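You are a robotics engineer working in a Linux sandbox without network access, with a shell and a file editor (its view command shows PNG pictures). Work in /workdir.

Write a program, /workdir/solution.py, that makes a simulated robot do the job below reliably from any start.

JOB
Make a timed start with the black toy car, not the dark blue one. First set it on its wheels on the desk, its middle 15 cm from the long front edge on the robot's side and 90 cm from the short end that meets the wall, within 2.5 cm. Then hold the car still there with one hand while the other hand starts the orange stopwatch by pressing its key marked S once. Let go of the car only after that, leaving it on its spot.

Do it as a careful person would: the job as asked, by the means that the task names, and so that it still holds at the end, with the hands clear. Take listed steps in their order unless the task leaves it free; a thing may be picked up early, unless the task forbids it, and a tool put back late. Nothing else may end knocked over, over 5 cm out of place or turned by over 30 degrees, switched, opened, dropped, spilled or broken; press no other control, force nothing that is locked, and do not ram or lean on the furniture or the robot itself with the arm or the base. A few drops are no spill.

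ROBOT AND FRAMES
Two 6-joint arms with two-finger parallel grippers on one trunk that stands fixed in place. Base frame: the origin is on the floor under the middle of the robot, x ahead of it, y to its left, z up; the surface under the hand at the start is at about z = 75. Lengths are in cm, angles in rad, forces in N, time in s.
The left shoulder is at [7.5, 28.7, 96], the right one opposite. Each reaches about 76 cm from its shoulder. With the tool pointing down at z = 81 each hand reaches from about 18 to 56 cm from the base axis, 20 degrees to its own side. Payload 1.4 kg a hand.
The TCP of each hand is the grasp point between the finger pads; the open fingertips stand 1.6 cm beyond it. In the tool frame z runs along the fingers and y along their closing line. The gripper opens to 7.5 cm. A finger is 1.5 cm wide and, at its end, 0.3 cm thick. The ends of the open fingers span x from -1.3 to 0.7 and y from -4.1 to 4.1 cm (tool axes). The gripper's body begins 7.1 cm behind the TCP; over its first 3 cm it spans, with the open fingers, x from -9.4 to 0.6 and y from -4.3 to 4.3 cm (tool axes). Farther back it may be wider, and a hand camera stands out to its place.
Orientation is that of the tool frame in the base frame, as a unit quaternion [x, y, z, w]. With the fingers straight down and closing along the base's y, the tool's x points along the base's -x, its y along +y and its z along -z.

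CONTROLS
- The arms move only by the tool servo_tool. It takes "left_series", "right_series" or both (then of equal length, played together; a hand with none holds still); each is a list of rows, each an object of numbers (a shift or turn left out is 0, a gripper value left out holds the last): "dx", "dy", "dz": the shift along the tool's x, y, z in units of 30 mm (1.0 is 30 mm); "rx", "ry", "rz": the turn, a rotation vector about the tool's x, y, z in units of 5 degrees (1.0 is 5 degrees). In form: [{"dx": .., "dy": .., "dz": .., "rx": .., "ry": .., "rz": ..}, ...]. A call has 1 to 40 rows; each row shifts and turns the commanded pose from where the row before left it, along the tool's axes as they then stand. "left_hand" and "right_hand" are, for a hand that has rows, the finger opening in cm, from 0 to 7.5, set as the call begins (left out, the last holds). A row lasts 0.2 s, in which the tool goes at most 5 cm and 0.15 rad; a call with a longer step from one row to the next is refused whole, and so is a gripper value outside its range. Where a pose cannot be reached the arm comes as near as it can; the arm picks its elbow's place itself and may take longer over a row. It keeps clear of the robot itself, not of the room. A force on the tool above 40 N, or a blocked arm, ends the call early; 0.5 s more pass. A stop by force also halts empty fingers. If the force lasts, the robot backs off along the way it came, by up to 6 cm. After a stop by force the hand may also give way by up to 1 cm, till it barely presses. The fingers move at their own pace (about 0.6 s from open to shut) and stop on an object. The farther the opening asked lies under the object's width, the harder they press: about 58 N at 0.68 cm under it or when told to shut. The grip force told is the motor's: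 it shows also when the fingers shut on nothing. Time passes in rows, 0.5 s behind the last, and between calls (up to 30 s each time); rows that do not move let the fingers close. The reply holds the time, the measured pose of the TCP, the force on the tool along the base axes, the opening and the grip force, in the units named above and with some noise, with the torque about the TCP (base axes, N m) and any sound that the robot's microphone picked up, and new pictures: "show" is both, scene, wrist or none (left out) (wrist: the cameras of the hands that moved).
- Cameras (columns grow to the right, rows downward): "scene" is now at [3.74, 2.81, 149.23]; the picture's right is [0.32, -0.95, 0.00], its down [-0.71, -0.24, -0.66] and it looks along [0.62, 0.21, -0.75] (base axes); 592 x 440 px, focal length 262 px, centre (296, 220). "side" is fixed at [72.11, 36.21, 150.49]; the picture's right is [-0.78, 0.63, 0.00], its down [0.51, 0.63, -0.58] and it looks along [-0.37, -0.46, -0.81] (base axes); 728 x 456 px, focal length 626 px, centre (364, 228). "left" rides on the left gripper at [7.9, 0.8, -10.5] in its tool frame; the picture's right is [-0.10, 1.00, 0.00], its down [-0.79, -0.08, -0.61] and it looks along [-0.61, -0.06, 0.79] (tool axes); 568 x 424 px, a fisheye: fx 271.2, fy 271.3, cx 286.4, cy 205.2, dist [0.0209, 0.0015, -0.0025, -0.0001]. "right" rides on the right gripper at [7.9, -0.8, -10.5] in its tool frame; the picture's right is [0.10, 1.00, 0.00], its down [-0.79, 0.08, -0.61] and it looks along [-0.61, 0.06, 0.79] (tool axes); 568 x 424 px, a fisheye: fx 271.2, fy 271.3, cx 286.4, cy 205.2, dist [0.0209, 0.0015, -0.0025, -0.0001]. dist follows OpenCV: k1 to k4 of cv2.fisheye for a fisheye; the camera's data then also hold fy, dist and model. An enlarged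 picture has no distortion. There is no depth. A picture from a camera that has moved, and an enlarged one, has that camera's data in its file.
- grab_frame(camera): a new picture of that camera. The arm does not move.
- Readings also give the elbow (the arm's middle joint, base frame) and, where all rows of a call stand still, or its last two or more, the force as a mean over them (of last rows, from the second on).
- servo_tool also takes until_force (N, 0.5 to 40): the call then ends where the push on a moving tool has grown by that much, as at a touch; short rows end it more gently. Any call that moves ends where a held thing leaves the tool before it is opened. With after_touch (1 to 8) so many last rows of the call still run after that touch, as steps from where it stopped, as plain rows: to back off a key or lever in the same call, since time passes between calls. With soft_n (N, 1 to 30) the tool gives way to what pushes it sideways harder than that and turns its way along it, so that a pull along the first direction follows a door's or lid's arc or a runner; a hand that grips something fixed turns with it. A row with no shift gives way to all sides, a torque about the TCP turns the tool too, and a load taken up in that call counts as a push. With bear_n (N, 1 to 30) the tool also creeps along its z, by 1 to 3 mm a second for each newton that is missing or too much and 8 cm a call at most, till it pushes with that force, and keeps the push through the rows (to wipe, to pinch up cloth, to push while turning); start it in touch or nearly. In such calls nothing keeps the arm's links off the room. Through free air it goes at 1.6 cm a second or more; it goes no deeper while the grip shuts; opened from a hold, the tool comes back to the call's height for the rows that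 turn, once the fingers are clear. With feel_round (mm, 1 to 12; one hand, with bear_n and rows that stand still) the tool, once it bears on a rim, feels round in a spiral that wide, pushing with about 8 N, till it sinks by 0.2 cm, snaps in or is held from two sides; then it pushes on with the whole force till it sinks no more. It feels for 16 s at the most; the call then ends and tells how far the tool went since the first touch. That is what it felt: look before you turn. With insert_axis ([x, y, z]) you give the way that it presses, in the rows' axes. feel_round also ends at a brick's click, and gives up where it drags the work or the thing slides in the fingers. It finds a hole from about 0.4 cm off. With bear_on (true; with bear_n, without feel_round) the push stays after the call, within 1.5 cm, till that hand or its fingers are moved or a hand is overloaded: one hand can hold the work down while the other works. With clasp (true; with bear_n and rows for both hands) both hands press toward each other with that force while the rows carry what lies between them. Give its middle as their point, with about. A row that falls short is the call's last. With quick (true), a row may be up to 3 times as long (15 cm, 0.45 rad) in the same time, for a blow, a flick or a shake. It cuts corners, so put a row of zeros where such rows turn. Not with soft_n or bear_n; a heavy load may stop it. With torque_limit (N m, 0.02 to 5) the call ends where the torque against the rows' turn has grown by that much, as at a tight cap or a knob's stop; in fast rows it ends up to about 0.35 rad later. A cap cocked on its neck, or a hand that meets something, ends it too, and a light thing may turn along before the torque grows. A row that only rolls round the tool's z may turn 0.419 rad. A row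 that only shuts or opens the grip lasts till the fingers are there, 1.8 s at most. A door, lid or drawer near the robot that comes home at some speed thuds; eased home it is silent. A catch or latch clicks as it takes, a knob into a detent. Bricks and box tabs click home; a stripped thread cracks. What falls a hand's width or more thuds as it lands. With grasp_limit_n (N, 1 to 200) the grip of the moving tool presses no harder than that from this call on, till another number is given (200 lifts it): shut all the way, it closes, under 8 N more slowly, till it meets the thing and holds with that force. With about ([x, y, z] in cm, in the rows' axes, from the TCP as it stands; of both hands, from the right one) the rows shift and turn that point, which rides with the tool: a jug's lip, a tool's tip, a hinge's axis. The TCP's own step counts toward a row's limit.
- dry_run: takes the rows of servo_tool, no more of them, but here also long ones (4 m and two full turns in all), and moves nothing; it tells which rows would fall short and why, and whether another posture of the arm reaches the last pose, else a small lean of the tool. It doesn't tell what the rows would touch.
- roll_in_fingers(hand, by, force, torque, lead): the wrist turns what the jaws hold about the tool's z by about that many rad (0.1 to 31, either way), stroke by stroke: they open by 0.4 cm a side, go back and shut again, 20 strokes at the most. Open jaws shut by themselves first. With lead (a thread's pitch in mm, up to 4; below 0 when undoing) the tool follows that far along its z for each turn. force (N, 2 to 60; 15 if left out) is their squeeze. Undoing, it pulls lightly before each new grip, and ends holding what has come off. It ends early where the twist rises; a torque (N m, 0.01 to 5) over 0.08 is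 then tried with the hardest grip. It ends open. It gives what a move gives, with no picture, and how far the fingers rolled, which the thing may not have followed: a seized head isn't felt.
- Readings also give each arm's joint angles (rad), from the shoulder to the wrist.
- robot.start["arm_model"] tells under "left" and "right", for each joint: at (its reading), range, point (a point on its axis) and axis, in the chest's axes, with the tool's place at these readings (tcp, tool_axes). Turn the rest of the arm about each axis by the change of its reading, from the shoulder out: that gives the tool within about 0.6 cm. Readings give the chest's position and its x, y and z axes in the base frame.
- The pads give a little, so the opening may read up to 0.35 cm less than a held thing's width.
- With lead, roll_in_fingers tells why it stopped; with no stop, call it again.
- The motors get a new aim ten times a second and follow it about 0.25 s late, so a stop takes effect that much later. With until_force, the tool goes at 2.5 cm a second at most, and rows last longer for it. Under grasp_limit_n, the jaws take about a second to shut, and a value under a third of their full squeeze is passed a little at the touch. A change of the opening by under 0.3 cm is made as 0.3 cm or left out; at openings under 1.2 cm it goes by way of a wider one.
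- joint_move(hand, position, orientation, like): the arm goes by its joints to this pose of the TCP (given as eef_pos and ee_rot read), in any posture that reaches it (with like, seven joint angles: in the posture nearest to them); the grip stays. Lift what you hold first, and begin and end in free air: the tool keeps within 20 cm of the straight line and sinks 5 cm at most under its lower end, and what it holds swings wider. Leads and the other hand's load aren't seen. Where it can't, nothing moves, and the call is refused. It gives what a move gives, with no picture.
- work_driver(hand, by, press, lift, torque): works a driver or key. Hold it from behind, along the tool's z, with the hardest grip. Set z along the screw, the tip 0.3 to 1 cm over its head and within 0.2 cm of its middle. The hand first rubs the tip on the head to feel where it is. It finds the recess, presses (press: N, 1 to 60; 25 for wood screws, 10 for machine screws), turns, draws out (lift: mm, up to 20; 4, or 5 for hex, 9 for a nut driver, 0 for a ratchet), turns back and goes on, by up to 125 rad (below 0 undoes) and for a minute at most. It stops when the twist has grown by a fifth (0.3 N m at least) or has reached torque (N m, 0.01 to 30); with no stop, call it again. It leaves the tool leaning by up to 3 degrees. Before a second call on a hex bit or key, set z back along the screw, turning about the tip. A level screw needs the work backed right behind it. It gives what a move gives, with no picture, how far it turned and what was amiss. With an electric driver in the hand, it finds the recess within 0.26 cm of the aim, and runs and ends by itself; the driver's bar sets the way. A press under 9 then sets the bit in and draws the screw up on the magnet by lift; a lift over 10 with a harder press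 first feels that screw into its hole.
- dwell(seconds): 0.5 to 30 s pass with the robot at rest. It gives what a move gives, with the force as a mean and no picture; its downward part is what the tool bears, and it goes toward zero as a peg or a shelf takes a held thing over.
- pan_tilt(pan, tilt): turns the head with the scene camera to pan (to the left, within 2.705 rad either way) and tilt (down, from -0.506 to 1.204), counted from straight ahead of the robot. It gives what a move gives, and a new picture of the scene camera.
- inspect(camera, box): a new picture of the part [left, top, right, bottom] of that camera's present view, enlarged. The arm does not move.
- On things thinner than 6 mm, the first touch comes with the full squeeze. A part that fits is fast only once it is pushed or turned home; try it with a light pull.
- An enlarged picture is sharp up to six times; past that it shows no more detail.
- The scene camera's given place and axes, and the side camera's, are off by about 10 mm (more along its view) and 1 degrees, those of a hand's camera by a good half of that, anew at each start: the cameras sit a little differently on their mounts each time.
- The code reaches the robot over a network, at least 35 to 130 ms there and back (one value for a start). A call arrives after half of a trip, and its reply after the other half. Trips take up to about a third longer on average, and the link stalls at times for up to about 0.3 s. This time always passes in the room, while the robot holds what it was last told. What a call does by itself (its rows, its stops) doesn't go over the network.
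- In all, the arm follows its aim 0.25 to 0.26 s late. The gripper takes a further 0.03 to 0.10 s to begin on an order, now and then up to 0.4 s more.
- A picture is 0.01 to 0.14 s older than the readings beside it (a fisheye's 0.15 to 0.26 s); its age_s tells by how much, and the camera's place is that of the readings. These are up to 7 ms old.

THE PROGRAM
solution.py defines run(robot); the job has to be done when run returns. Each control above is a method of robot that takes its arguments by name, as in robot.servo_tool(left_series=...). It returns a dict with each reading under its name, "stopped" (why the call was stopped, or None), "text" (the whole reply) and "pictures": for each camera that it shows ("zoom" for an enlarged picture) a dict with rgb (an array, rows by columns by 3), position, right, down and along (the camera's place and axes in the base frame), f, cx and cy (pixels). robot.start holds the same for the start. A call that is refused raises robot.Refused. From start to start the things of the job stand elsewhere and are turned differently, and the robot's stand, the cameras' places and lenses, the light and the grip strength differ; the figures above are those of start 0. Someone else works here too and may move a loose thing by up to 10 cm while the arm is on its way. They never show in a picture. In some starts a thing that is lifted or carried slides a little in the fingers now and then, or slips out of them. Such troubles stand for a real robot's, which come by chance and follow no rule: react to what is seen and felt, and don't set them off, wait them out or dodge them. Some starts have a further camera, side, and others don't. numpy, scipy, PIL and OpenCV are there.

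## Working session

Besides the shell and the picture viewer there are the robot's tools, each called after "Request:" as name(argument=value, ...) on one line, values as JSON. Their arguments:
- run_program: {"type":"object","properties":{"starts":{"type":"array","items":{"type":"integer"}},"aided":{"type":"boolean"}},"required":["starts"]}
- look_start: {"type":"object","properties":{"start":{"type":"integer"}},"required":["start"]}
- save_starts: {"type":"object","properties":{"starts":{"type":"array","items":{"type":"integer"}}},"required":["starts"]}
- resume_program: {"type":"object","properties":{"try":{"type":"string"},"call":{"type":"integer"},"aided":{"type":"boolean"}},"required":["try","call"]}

Start 0 reads:
clock: 0.0
left_eef_pos: [25.91, 8.84, 99.78]
left_ee_rot: [0.001, 1.0, 0.002, 0.003]
left_wrist_force: [0.5, 0.6, -0.4]
left_ft_torque: [0.03, -0.02, 0.0]
left_gripper_width: 7.5
left_grip_force: 0.1
left_joint angles: [0.719, 0.192, 0.0, 1.545, 1.405, 1.578, 0.719]
left_elbow: [11.31, 25.4, 121.9]
right_eef_pos: [35.4, -16.9, 93.09]
right_ee_rot: [0.0, 1.0, 0.001, -0.006]
right_wrist_force: [-0.1, -0.7, -0.3]
right_ft_torque: [-0.01, -0.02, 0.02]
right_gripper_width: 7.5
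right_grip_force: 0.0
right_joint angles: [0.367, 0.37, 0.0, 1.583, 1.201, 1.566, 0.367]
right_elbow: [16.82, -25.9, 120.6]
chest position: [-0.01, -0.01, 96.02]
chest axes: [[1.0, 0.0, 0.0], [0.0, 1.0, 0.0], [0.0, 0.0, 1.0]]
head pan, tilt: [0.325, 0.852]
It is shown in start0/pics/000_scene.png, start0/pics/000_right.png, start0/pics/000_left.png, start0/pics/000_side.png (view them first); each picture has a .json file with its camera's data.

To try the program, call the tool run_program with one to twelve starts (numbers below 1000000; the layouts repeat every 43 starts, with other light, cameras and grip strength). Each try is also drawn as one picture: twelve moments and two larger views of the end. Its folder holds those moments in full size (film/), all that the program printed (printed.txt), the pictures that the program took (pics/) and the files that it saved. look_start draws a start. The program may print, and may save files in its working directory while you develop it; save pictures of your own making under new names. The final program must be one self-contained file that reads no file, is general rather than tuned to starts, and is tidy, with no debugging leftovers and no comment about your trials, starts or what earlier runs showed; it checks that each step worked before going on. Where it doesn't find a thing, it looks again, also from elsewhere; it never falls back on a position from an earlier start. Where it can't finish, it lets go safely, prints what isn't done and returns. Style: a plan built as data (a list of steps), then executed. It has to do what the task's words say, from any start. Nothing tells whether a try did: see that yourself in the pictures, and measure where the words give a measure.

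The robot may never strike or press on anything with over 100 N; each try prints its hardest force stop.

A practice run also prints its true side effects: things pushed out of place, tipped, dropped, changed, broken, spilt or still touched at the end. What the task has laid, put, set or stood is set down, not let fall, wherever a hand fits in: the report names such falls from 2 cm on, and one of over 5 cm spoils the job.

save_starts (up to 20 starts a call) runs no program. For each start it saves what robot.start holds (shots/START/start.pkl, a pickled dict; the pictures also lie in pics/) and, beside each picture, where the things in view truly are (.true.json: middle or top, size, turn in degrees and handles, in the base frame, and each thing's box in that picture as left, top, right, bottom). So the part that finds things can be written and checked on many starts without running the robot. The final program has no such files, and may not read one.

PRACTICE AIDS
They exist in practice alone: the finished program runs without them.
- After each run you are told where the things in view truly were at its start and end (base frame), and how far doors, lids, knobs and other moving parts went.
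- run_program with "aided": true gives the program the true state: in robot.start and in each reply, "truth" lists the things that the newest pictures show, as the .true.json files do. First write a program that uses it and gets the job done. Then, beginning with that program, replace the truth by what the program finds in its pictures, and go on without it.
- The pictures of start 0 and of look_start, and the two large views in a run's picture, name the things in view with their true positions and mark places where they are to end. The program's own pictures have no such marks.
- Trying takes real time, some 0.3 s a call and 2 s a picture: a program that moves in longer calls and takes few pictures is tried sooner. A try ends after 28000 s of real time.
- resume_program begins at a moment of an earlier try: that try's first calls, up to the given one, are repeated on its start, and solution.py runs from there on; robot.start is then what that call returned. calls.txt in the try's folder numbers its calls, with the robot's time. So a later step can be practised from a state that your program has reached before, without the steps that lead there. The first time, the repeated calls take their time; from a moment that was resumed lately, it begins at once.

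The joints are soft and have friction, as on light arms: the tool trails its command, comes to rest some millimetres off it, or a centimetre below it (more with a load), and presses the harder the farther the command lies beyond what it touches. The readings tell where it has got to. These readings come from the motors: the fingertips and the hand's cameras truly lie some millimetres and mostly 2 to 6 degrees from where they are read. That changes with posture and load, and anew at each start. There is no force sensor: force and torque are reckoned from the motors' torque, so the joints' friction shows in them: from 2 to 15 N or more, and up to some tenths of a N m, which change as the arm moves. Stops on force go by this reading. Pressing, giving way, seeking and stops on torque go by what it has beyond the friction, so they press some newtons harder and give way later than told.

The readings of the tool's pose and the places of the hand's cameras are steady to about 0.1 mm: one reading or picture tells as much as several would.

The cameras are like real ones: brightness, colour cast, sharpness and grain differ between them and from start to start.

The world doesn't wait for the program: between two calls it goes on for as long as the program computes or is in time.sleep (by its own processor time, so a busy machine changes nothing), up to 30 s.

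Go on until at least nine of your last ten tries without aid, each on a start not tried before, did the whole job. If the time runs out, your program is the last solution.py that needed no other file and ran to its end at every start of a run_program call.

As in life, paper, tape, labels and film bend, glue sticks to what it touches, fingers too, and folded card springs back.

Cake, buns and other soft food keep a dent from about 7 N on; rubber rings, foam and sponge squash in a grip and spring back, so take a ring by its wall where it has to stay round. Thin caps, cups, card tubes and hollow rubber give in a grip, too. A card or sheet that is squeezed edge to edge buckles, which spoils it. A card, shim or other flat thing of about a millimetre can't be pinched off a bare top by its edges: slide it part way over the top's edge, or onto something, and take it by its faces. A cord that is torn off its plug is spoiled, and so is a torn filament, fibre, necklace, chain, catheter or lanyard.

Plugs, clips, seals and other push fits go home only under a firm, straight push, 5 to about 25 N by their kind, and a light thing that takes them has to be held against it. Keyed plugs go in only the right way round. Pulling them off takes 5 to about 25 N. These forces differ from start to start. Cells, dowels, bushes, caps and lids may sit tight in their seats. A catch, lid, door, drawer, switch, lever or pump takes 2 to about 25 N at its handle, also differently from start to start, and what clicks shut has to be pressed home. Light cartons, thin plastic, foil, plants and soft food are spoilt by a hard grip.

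```bash
cd /workdir; ls -laR . | head -50; for f in start0/pics/*.json; do echo $f; cat $f; echo; done; nproc; python3 -c "import cv2, scipy, numpy; print(cv2.__version__, scipy.__version__, numpy.__version__)"; pip list 2>/dev/null
```

```text
.:
total 16
drwxr-xr-x  4 agent agent 4096 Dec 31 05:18 .
drwxr-xr-x 22 root  root  4096 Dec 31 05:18 ..
drwxr-xr-x  2 agent agent 4096 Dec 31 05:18 pics
drwxr-xr-x  3 agent agent 4096 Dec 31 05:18 start0

./pics:
total 8
drwxr-xr-x 2 agent agent 4096 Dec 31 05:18 .
drwxr-xr-x 4 agent agent 4096 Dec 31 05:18 ..

./start0:
total 12
drwxr-xr-x 3 agent agent 4096 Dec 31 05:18 .
drwxr-xr-x 4 agent agent 4096 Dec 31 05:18 ..
drwxr-xr-x 2 agent agent 4096 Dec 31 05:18 pics

./start0/pics:
total 1696
drwxr-xr-x 2 agent agent   4096 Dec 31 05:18 .
drwxr-xr-x 3 agent agent   4096 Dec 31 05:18 ..
-rw-r--r-- 1 agent agent    271 Jan  1  1970 000_left.json
-rw-r--r-- 1 agent agent 360812 Jan  1  1970 000_left.png
-rw-r--r-- 1 agent agent    272 Jan  1  1970 000_right.json
-rw-r--r-- 1 agent agent 359338 Jan  1  1970 000_right.png
-rw-r--r-- 1 agent agent    194 Jan  1  1970 000_scene.json
-rw-r--r-- 1 agent agent 341200 Jan  1  1970 000_scene.png
-rw-r--r-- 1 agent agent    195 Jan  1  1970 000_side.json
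-rw-r--r-- 1 agent agent 639470 Jan  1  1970 000_side.png
start0/pics/000_left.json
{"position": [17.93, 9.71, 110.28], "right": [0.0998, 0.995, 0.0046], "down": [0.7835, -0.0815, 0.616], "along": [0.6133, -0.0579, -0.7877], "f": 271.2, "cx": 286.4, "cy": 205.2, "fy": 271.3, "dist": [0.0209, 0.0015, -0.0025, -0.0001], "model": "fisheye", "age_s": 0.224}
start0/pics/000_right.json
{"position": [27.55, -17.67, 103.67], "right": [-0.0969, 0.9953, 0.0031], "down": [0.7946, 0.0755, 0.6023], "along": [0.5992, 0.0608, -0.7982], "f": 271.2, "cx": 286.4, "cy": 205.2, "fy": 271.3, "dist": [0.0209, 0.0015, -0.0025, -0.0001], "model": "fisheye", "age_s": 0.2}
start0/pics/000_scene.json
{"position": [3.74, 2.81, 149.23], "right": [0.3195, -0.9476, 0.0], "down": [-0.7134, -0.2405, -0.6582], "along": [0.6237, 0.2103, -0.7528], "f": 262.1, "cx": 296.0, "cy": 220.0, "age_s": 0.027}
start0/pics/000_side.json
{"position": [72.11, 36.21, 150.49], "right": [-0.7804, 0.6253, 0.0], "down": [0.5073, 0.633, -0.5848], "along": [-0.3657, -0.4563, -0.8112], "f": 626.4, "cx": 364.0, "cy": 228.0, "age_s": 0.053}
2
4.12.0 1.16.1 2.3.5
```

View /workdir/start0/pics/000_scene.png

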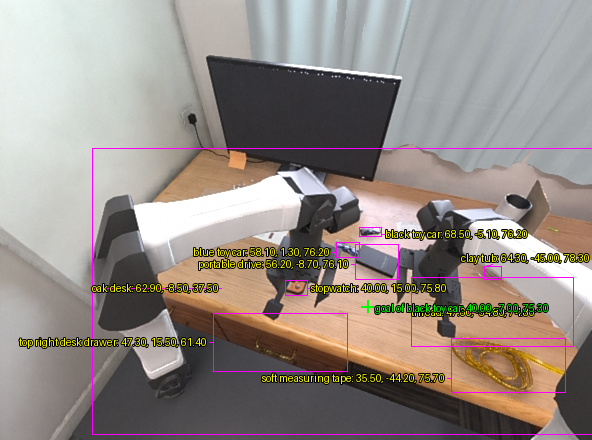

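View /workdir/start0/pics/000_right.png

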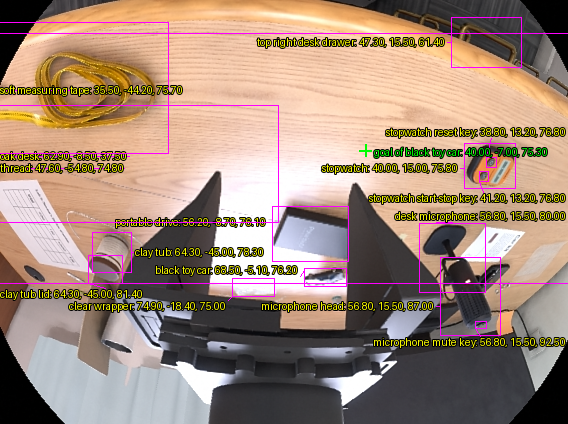

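View /workdir/start0/pics/000_left.png

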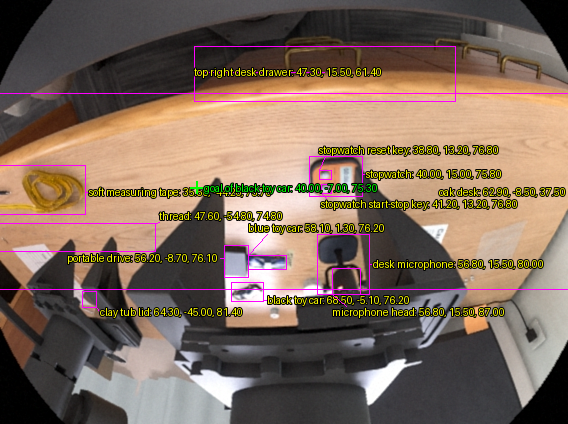

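View /workdir/start0/pics/000_side.png

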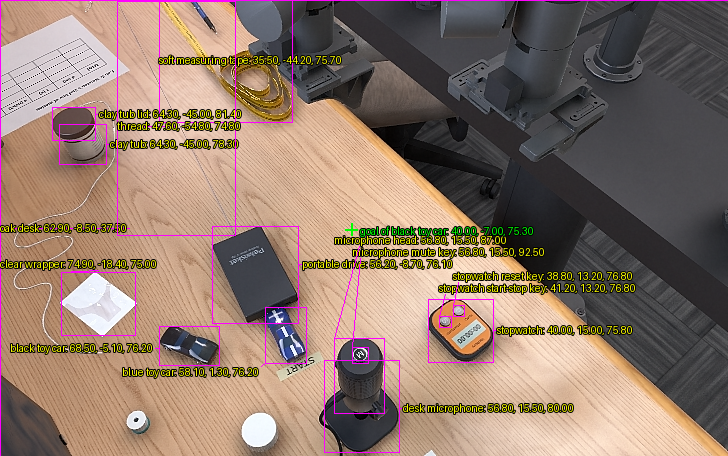

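Request:
save_starts(starts=[0,1,2,3,4,5,6,7,8,9,10,11,12,13,14,15,16,17,18,19])

```text
shots/0: start.pkl, pics/000_scene.true.json, pics/000_right.true.json, pics/000_left.true.json, pics/000_side.true.json
shots/1: start.pkl, pics/000_scene.true.json, pics/000_right.true.json, pics/000_left.true.json, pics/000_side.true.json
shots/2: start.pkl, pics/000_scene.true.json, pics/000_right.true.json, pics/000_left.true.json, pics/000_side.true.json
shots/3: start.pkl, pics/000_scene.true.json, pics/000_right.true.json, pics/000_left.true.json, pics/000_side.true.json
shots/4: start.pkl, pics/000_scene.true.json, pics/000_right.true.json, pics/000_left.true.json, pics/000_side.true.json
shots/5: start.pkl, pics/000_scene.true.json, pics/000_right.true.json, pics/000_left.true.json, pics/000_side.true.json
shots/6: start.pkl, pics/000_scene.true.json, pics/000_right.true.json, pics/000_left.true.json, pics/000_side.true.json
shots/7: start.pkl, pics/000_scene.true.json, pics/000_right.true.json, pics/000_left.true.json, pics/000_side.true.json
shots/8: start.pkl, pics/000_scene.true.json, pics/000_right.true.json, pics/000_left.true.json, pics/000_side.true.json
shots/9: start.pkl, pics/000_scene.true.json, pics/000_right.true.json, pics/000_left.true.json, pics/000_side.true.json
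shots/10: start.pkl, pics/000_scene.true.json, pics/000_right.true.json, pics/000_left.true.json, pics/000_side.true.json
shots/11: start.pkl, pics/000_scene.true.json, pics/000_right.true.json, pics/000_left.true.json, pics/000_side.true.json
shots/12: start.pkl, pics/000_scene.true.json, pics/000_right.true.json, pics/000_left.true.json, pics/000_side.true.json
shots/13: start.pkl, pics/000_scene.true.json, pics/000_right.true.json, pics/000_left.true.json, pics/000_side.true.json
shots/14: start.pkl, pics/000_scene.true.json, pics/000_right.true.json, pics/000_left.true.json, pics/000_side.true.json
shots/15: start.pkl, pics/000_scene.true.json, pics/000_right.true.json, pics/000_left.true.json, pics/000_side.true.json
shots/16: start.pkl, pics/000_scene.true.json, pics/000_right.true.json, pics/000_left.true.json, pics/000_side.true.json
shots/17: start.pkl, pics/000_scene.true.json, pics/000_right.true.json, pics/000_left.true.json, pics/000_side.true.json
shots/18: start.pkl, pics/000_scene.true.json, pics/000_right.true.json, pics/000_left.true.json, pics/000_side.true.json
shots/19: start.pkl, pics/000_scene.true.json, pics/000_right.true.json, pics/000_left.true.json, pics/000_side.true.json
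```

```bash
cd /workdir; ls -R shots/0; cat shots/0/pics/000_scene.true.json; echo; cat shots/0/pics/000_side.true.json; python3 -c "
import pickle
d=pickle.load(open('shots/0/start.pkl','rb'))
for k,v in d.items():
    if k=='pictures':
        for c,p in v.items(): print(c,{a:(b if a!='rgb' else b.shape) for a,b in p.items()})
    else: print(k,':',v)
"; pip list 2>/dev/null | head -50; python3 --version; free -g
```

```text
shots/0:
pics
start.pkl

shots/0/pics:
000_left.json
000_left.png
000_left.true.json
000_right.json
000_right.png
000_right.true.json
000_scene.json
000_scene.png
000_scene.true.json
000_side.json
000_side.png
000_side.true.json
{"time_s": 0.0, "things": [{"name": "black toy car", "centre": [68.5, -5.1, 76.2], "size": [7.6, 3.0, 1.6], "yaw": -62.0, "tilt": 0, "foot_top_z": [75.3, 77.0], "box": [359, 227, 381, 236]}, {"name": "oak desk", "centre": [62.9, -8.5, 37.5], "size": [75.7, 183.0, 75.0], "yaw": 0.0, "tilt": 0, "foot_top_z": [0.0, 75.0], "box": [92, 148, 592, 434]}, {"name": "stopwatch start-stop key", "centre": [41.2, 13.2, 76.8], "handles": [[41.2, 13.2, 76.9]], "moves": "slides", "axis": [0.0, 0.0, -1.0], "now": -0.0, "shut_open": [0.0, 0.2]}, {"name": "stopwatch reset key", "centre": [38.8, 13.2, 76.8], "handles": [[38.8, 13.2, 76.9]], "moves": "slides", "axis": [0.0, 0.0, -1.0], "now": -0.0, "shut_open": [0.0, 0.2]}, {"name": "portable drive", "centre": [56.2, -8.7, 76.1], "size": [12.8, 7.4, 2.1], "yaw": 79.0, "tilt": 0, "foot_top_z": [75.0, 77.1], "box": [355, 244, 398, 279]}, {"name": "stopwatch", "centre": [40.0, 15.0, 75.8], "size": [6.2, 8.0, 1.7], "yaw": 0.0, "tilt": 0, "foot_top_z": [75.0, 76.7], "box": [285, 280, 307, 295]}, {"name": "microphone mute key", "centre": [56.8, 15.5, 92.5], "handles": [[56.8, 15.5, 92.6]], "moves":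 "slides", "axis": [0.0, 0.0, -1.0], "now": -0.0, "shut_open": [0.0, 0.2]}, {"name": "soft measuring tape", "centre": [35.5, -44.2, 75.7], "corners": [[37.4, -31.7, 75.0], [34.4, -31.5, 75.0], [35.4, -73.0, 75.0], [36.9, -73.2, 75.0]], "top_z": 76.7, "own_corners": [[32.2, -43.9, 75.1], [35.4, -73.0, 75.0], [36.9, -73.2, 75.0], [32.2, -43.9, 76.7]], "lies_open": 0.57, "box": [451, 338, 565, 392]}, {"name": "blue toy car", "centre": [58.1, 1.3, 76.2], "size": [7.6, 3.0, 1.6], "yaw": -101.0, "tilt": 0, "foot_top_z": [75.3, 77.0], "box": [336, 242, 359, 257]}, {"name": "microphone head", "centre": [56.8, 15.5, 87.0], "handles": [[56.8, 15.5, 89.5]], "moves": "turns", "axis": [0.0, -1.0, 0.0], "pivot": [56.8, 15.5, 84.2], "now": -0.0, "shut_open": [0.0, 35.0]}, {"name": "desk microphone", "centre": [56.8, 15.5, 80.0], "size": [7.8, 7.8, 10.0], "yaw": 0.0, "tilt": 0, "foot_top_z": [75.0, 85.0]}, {"name": "clay tub lid", "centre": [64.3, -45.0, 81.4], "size": [6.0, 5.9, 1.1], "yaw": 0.0, "tilt": 0, "foot_top_z": [80.8, 81.9]}, {"name": "clay tub", "centre": [64.3, -45.0, 78.3], "size": [5.5, 5.5, 6.6], "yaw": 0.0, "tilt": 0, "foot_top_z": [75.0, 81.6], "box": [484, 266, 501, 279]}, {"name": "clear wrapper", "centre": [74.9, -18.4, 75.0], "corners": [[76.7, -13.5, 75.0], [70.9, -15.2, 75.0], [73.2, -23.3, 75.0], [79.0, -21.7, 75.0]], "top_z": 75.1, "own_corners": [[73.2, -23.3, 75.0], [79.0, -21.7, 75.0], [76.7, -13.5, 75.0], [70.9, -15.2, 75.0]], "lies_open": 1.0}, {"name": "top right desk drawer", "centre": [47.3, 15.5, 61.4], "handles": [[22.0, 15.5, 63.6]], "moves": "slides", "axis": [-1.0, 0.0, 0.0], "now": 0.0, "shut_open": [0.0, 40.0], "box": [213, 313, 347, 371]}, {"name": "thread", "centre": [47.6, -54.8, 74.8], "corners": [[57.4, -2.3, 75.1], [39.9, -101.4, 72.1], [39.9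, -101.4, 67.3], [57.4, -2.3, 75.1]], "top_z": 75.1, "box": [411, 277, 573, 346]}]}
{"time_s": 0.0, "things": [{"name": "black toy car", "centre": [68.5, -5.1, 76.2], "size": [7.6, 3.0, 1.6], "yaw": -62.0, "tilt": 0, "foot_top_z": [75.3, 77.0], "box": [159, 326, 219, 365]}, {"name": "oak desk", "centre": [62.9, -8.5, 37.5], "size": [75.7, 183.0, 75.0], "yaw": 0.0, "tilt": 0, "foot_top_z": [0.0, 75.0], "box": [0, 0, 728, 456]}, {"name": "stopwatch start-stop key", "centre": [41.2, 13.2, 76.8], "handles": [[41.2, 13.2, 76.9]], "moves": "slides", "axis": [0.0, 0.0, -1.0], "now": -0.0, "shut_open": [0.0, 0.2], "box": [439, 316, 451, 327]}, {"name": "stopwatch reset key", "centre": [38.8, 13.2, 76.8], "handles": [[38.8, 13.2, 76.9]], "moves": "slides", "axis": [0.0, 0.0, -1.0], "now": -0.0, "shut_open": [0.0, 0.2], "box": [453, 305, 464, 316]}, {"name": "portable drive", "centre": [56.2, -8.7, 76.1], "size": [12.8, 7.4, 2.1], "yaw": 79.0, "tilt": 0, "foot_top_z": [75.0, 77.1], "box": [212, 226, 298, 323]}, {"name": "stopwatch", "centre": [40.0, 15.0, 75.8], "size": [6.2, 8.0, 1.7], "yaw": 0.0, "tilt": 0, "foot_top_z": [75.0, 76.7], "box": [428, 299, 493, 362]}, {"name": "microphone mute key", "centre": [56.8, 15.5, 92.5], "handles": [[56.8, 15.5, 92.6]], "moves": "slides", "axis": [0.0, 0.0, -1.0], "now": -0.0, "shut_open": [0.0, 0.2], "box": [352, 347, 368, 363]}, {"name": "soft measuring tape", "centre": [35.5, -44.2, 75.7], "corners": [[37.4, -31.7, 75.0], [34.4, -31.5, 75.0], [35.4, -73.0, 75.0], [36.9, -73.2, 75.0]], "top_z": 76.7, "own_corners": [[32.2, -43.9, 75.1], [35.4, -73.0, 75.0], [36.9, -73.2, 75.0], [32.2, -43.9, 76.7]], "lies_open": 0.57, "box": [159, 0, 292, 122]}, {"name": "blue toy car", "centre": [58.1, 1.3, 76.2], "size": [7.6, 3.0, 1.6], "yaw": -101.0, "tilt":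 0, "foot_top_z": [75.3, 77.0], "box": [265, 307, 306, 363]}, {"name": "microphone head", "centre": [56.8, 15.5, 87.0], "handles": [[56.8, 15.5, 89.5]], "moves": "turns", "axis": [0.0, -1.0, 0.0], "pivot": [56.8, 15.5, 84.2], "now": -0.0, "shut_open": [0.0, 35.0], "box": [334, 338, 384, 413]}, {"name": "desk microphone", "centre": [56.8, 15.5, 80.0], "size": [7.8, 7.8, 10.0], "yaw": 0.0, "tilt": 0, "foot_top_z": [75.0, 85.0], "box": [324, 360, 399, 452]}, {"name": "clay tub lid", "centre": [64.3, -45.0, 81.4], "size": [6.0, 5.9, 1.1], "yaw": 0.0, "tilt": 0, "foot_top_z": [80.8, 81.9], "box": [52, 107, 95, 140]}, {"name": "clay tub", "centre": [64.3, -45.0, 78.3], "size": [5.5, 5.5, 6.6], "yaw": 0.0, "tilt": 0, "foot_top_z": [75.0, 81.6], "box": [59, 124, 106, 164]}, {"name": "clear wrapper", "centre": [74.9, -18.4, 75.0], "corners": [[76.7, -13.5, 75.0], [70.9, -15.2, 75.0], [73.2, -23.3, 75.0], [79.0, -21.7, 75.0]], "top_z": 75.1, "own_corners": [[73.2, -23.3, 75.0], [79.0, -21.7, 75.0], [76.7, -13.5, 75.0], [70.9, -15.2, 75.0]], "lies_open": 1.0, "box": [61, 272, 135, 335]}, {"name": "top right desk drawer", "centre": [47.3, 15.5, 61.4], "handles": [[22.0, 15.5, 63.6]], "moves": "slides", "axis": [-1.0, 0.0, 0.0], "now": 0.0, "shut_open": [0.0, 40.0]}, {"name": "thread", "centre": [47.6, -54.8, 74.8], "corners": [[57.4, -2.3, 75.1], [39.9, -101.4, 72.1], [39.9, -101.4, 67.3], [57.4, -2.3, 75.1]], "top_z": 75.1, "box": [117, 1, 235, 235]}]}stopped : None
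text : clock: 0.0
left_eef_pos: [25.91, 8.84, 99.78]
left_ee_rot: [0.001, 1.0, 0.002, 0.003]
left_wrist_force: [0.5, 0.6, -0.4]
left_ft_torque: [0.03, -0.02, 0.0]
left_gripper_width: 7.5
left_grip_force: 0.1
left_joint angles: [0.719, 0.192, 0.0, 1.545, 1.405, 1.578, 0.719]
left_elbow: [11.31, 25.4, 121.9]
right_eef_pos: [35.4, -16.9, 93.09]
right_ee_rot: [0.0, 1.0, 0.001, -0.006]
right_wrist_force: [-0.1, -0.7, -0.3]
right_ft_torque: [-0.01, -0.02, 0.02]
right_gripper_width: 7.5
right_grip_force: 0.0
right_joint angles: [0.367, 0.37, 0.0, 1.583, 1.201, 1.566, 0.367]
right_elbow: [16.82, -25.9, 120.6]
chest position: [-0.01, -0.01, 96.02]
chest axes: [[1.0, 0.0, 0.0], [0.0, 1.0, 0.0], [0.0, 0.0, 1.0]]
head pan, tilt: [0.325, 0.852]
clock : 0.0
left_eef_pos : [25.91, 8.84, 99.78]
left_ee_rot : [0.001, 1.0, 0.002, 0.003]
left_wrist_force : [0.5, 0.6, -0.4]
left_ft_torque : [0.03, -0.02, 0.0]
left_gripper_width : 7.5
left_grip_force : 0.1
left_joint angles : [0.719, 0.192, 0.0, 1.545, 1.405, 1.578, 0.719]
left_elbow : [11.31, 25.4, 121.9]
right_eef_pos : [35.4, -16.9, 93.09]
right_ee_rot : [0.0, 1.0, 0.001, -0.006]
right_wrist_force : [-0.1, -0.7, -0.3]
right_ft_torque : [-0.01, -0.02, 0.02]
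right_gripper_width : 7.5
right_grip_force : 0.0
right_joint angles : [0.367, 0.37, 0.0, 1.583, 1.201, 1.566, 0.367]
right_elbow : [16.82, -25.9, 120.6]
chest position : [-0.01, -0.01, 96.02]
chest axes : [[1.0, 0.0, 0.0], [0.0, 1.0, 0.0], [0.0, 0.0, 1.0]]
head pan, tilt : [0.325, 0.852]
scene {'position': array([  3.74,   2.81, 149.23]), 'right': array([ 0.3195, -0.9476,  0.    ]), 'down': array([-0.7134, -0.2405, -0.6582]), 'along': array([ 0.6237,  0.2103, -0.7528]), 'f': 262.1, 'cx': 296.0, 'cy': 220.0, 'age_s': 0.027, 'rgb': (440, 592, 3)}
right {'position': array([ 27.55, -17.67, 103.67]), 'right': array([-0.0969,  0.9953,  0.0031]), 'down': array([0.7946, 0.0755, 0.6023]), 'along': array([ 0.5992,  0.0608, -0.7982]), 'f': 271.2, 'cx': 286.4, 'cy': 205.2, 'fy': 271.3, 'dist': array([ 0.0209,  0.0015, -0.0025, -0.0001]), 'model': 'fisheye', 'age_s': 0.2, 'rgb': (424, 568, 3)}
left {'position': array([ 17.93,   9.71, 110.28]), 'right': array([0.0998, 0.995 , 0.0046]), 'down': array([ 0.7835, -0.0815,  0.616 ]), 'along': array([ 0.6133, -0.0579, -0.7877]), 'f': 271.2, 'cx': 286.4, 'cy': 205.2, 'fy': 271.3, 'dist': array([ 0.0209,  0.0015, -0.0025, -0.0001]), 'model': 'fisheye', 'age_s': 0.224, 'rgb': (424, 568, 3)}
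side {'position': array([ 72.11,  36.21, 150.49]), 'right': array([-0.7804,  0.6253,  0.    ]), 'down': array([ 0.5073,  0.633 , -0.5848]), 'along': array([-0.3657, -0.4563, -0.8112]), 'f': 626.4, 'cx': 364.0, 'cy': 228.0, 'age_s': 0.053, 'rgb': (456, 728, 3)}
arm_model : {'left': {'at': [0.7196, 0.19199, 0.0, 1.54374, 1.40412, 1.57708, 0.71873], 'range': [[-2.58309, 3.01942], [-1.53589, 2.05949], [0.0, 0.0], [0.03491, 3.05433], [-1.53589, 1.53589], [0.03491, 3.10669], [-2.05949, 2.05949]], 'point': [[6.0, 30.0, -4.09], [7.5, 28.68, 0.0], [7.5, 28.68, 0.0], [11.29, 25.36, 25.92], [30.21, 8.78, 27.81], [33.19, 6.17, 20.42], [30.24, 8.79, 16.88]], 'axis': [[0.0, 0.0, -1.0], [0.6591, 0.7521, 0.0], [0.0, 0.0, 0.0], [0.6591, 0.7521, 0.0], [0.6591, 0.7521, 0.0], [0.7521, -0.6591, 0.0018], [-0.0055, -0.0036, 1.0]], 'slides': [False, False, False, False, False, False, False], 'tcp': [25.91, 8.84, 3.76], 'tool_axes': [[-1.0, 0.0009, -0.0055], [0.0009, 1.0, 0.0036], [0.0055, 0.0036, -1.0]]}, 'right': {'at': [0.36704, 0.36966, 0.0, 1.58249, 1.20061, 1.56504, 0.36634], 'range': [[-2.58309, 3.01942], [-1.53589, 2.05949], [0.0, 0.0], [0.03491, 3.05433], [-1.53589, 1.53589], [0.03491, 3.10669], [-2.05949, 2.05949]], 'point': [[6.0, -30.0, -4.09], [7.87, -29.28, 0.0], [7.87, -29.28, 0.0], [16.77, -25.86, 24.62], [40.08, -16.89, 21.07], [43.69, -15.51, 13.62], [39.96, -16.92, 10.14]], 'axis': [[0.0, 0.0, 1.0], [-0.3589, 0.9334, 0.0], [0.0, 0.0, 0.0], [-0.3589, 0.9334, 0.0], [-0.3589, 0.9334, 0.0], [-0.9333, -0.3589, 0.0112], [-0.0125, 0.0014, -0.9999]], 'slides': [False, False, False, False, False, False, False], 'tcp': [35.39, -16.91, -2.91], 'tool_axes': [[-0.9999, -0.0007, 0.0125], [-0.0007, 1.0, 0.0014], [-0.0125, 0.0014, -0.9999]]}}
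Python 3.13.15
               total        used        free      shared  buff/cache   available
Mem:               3           0           3           0           0           3
Swap:              0           0           0
```

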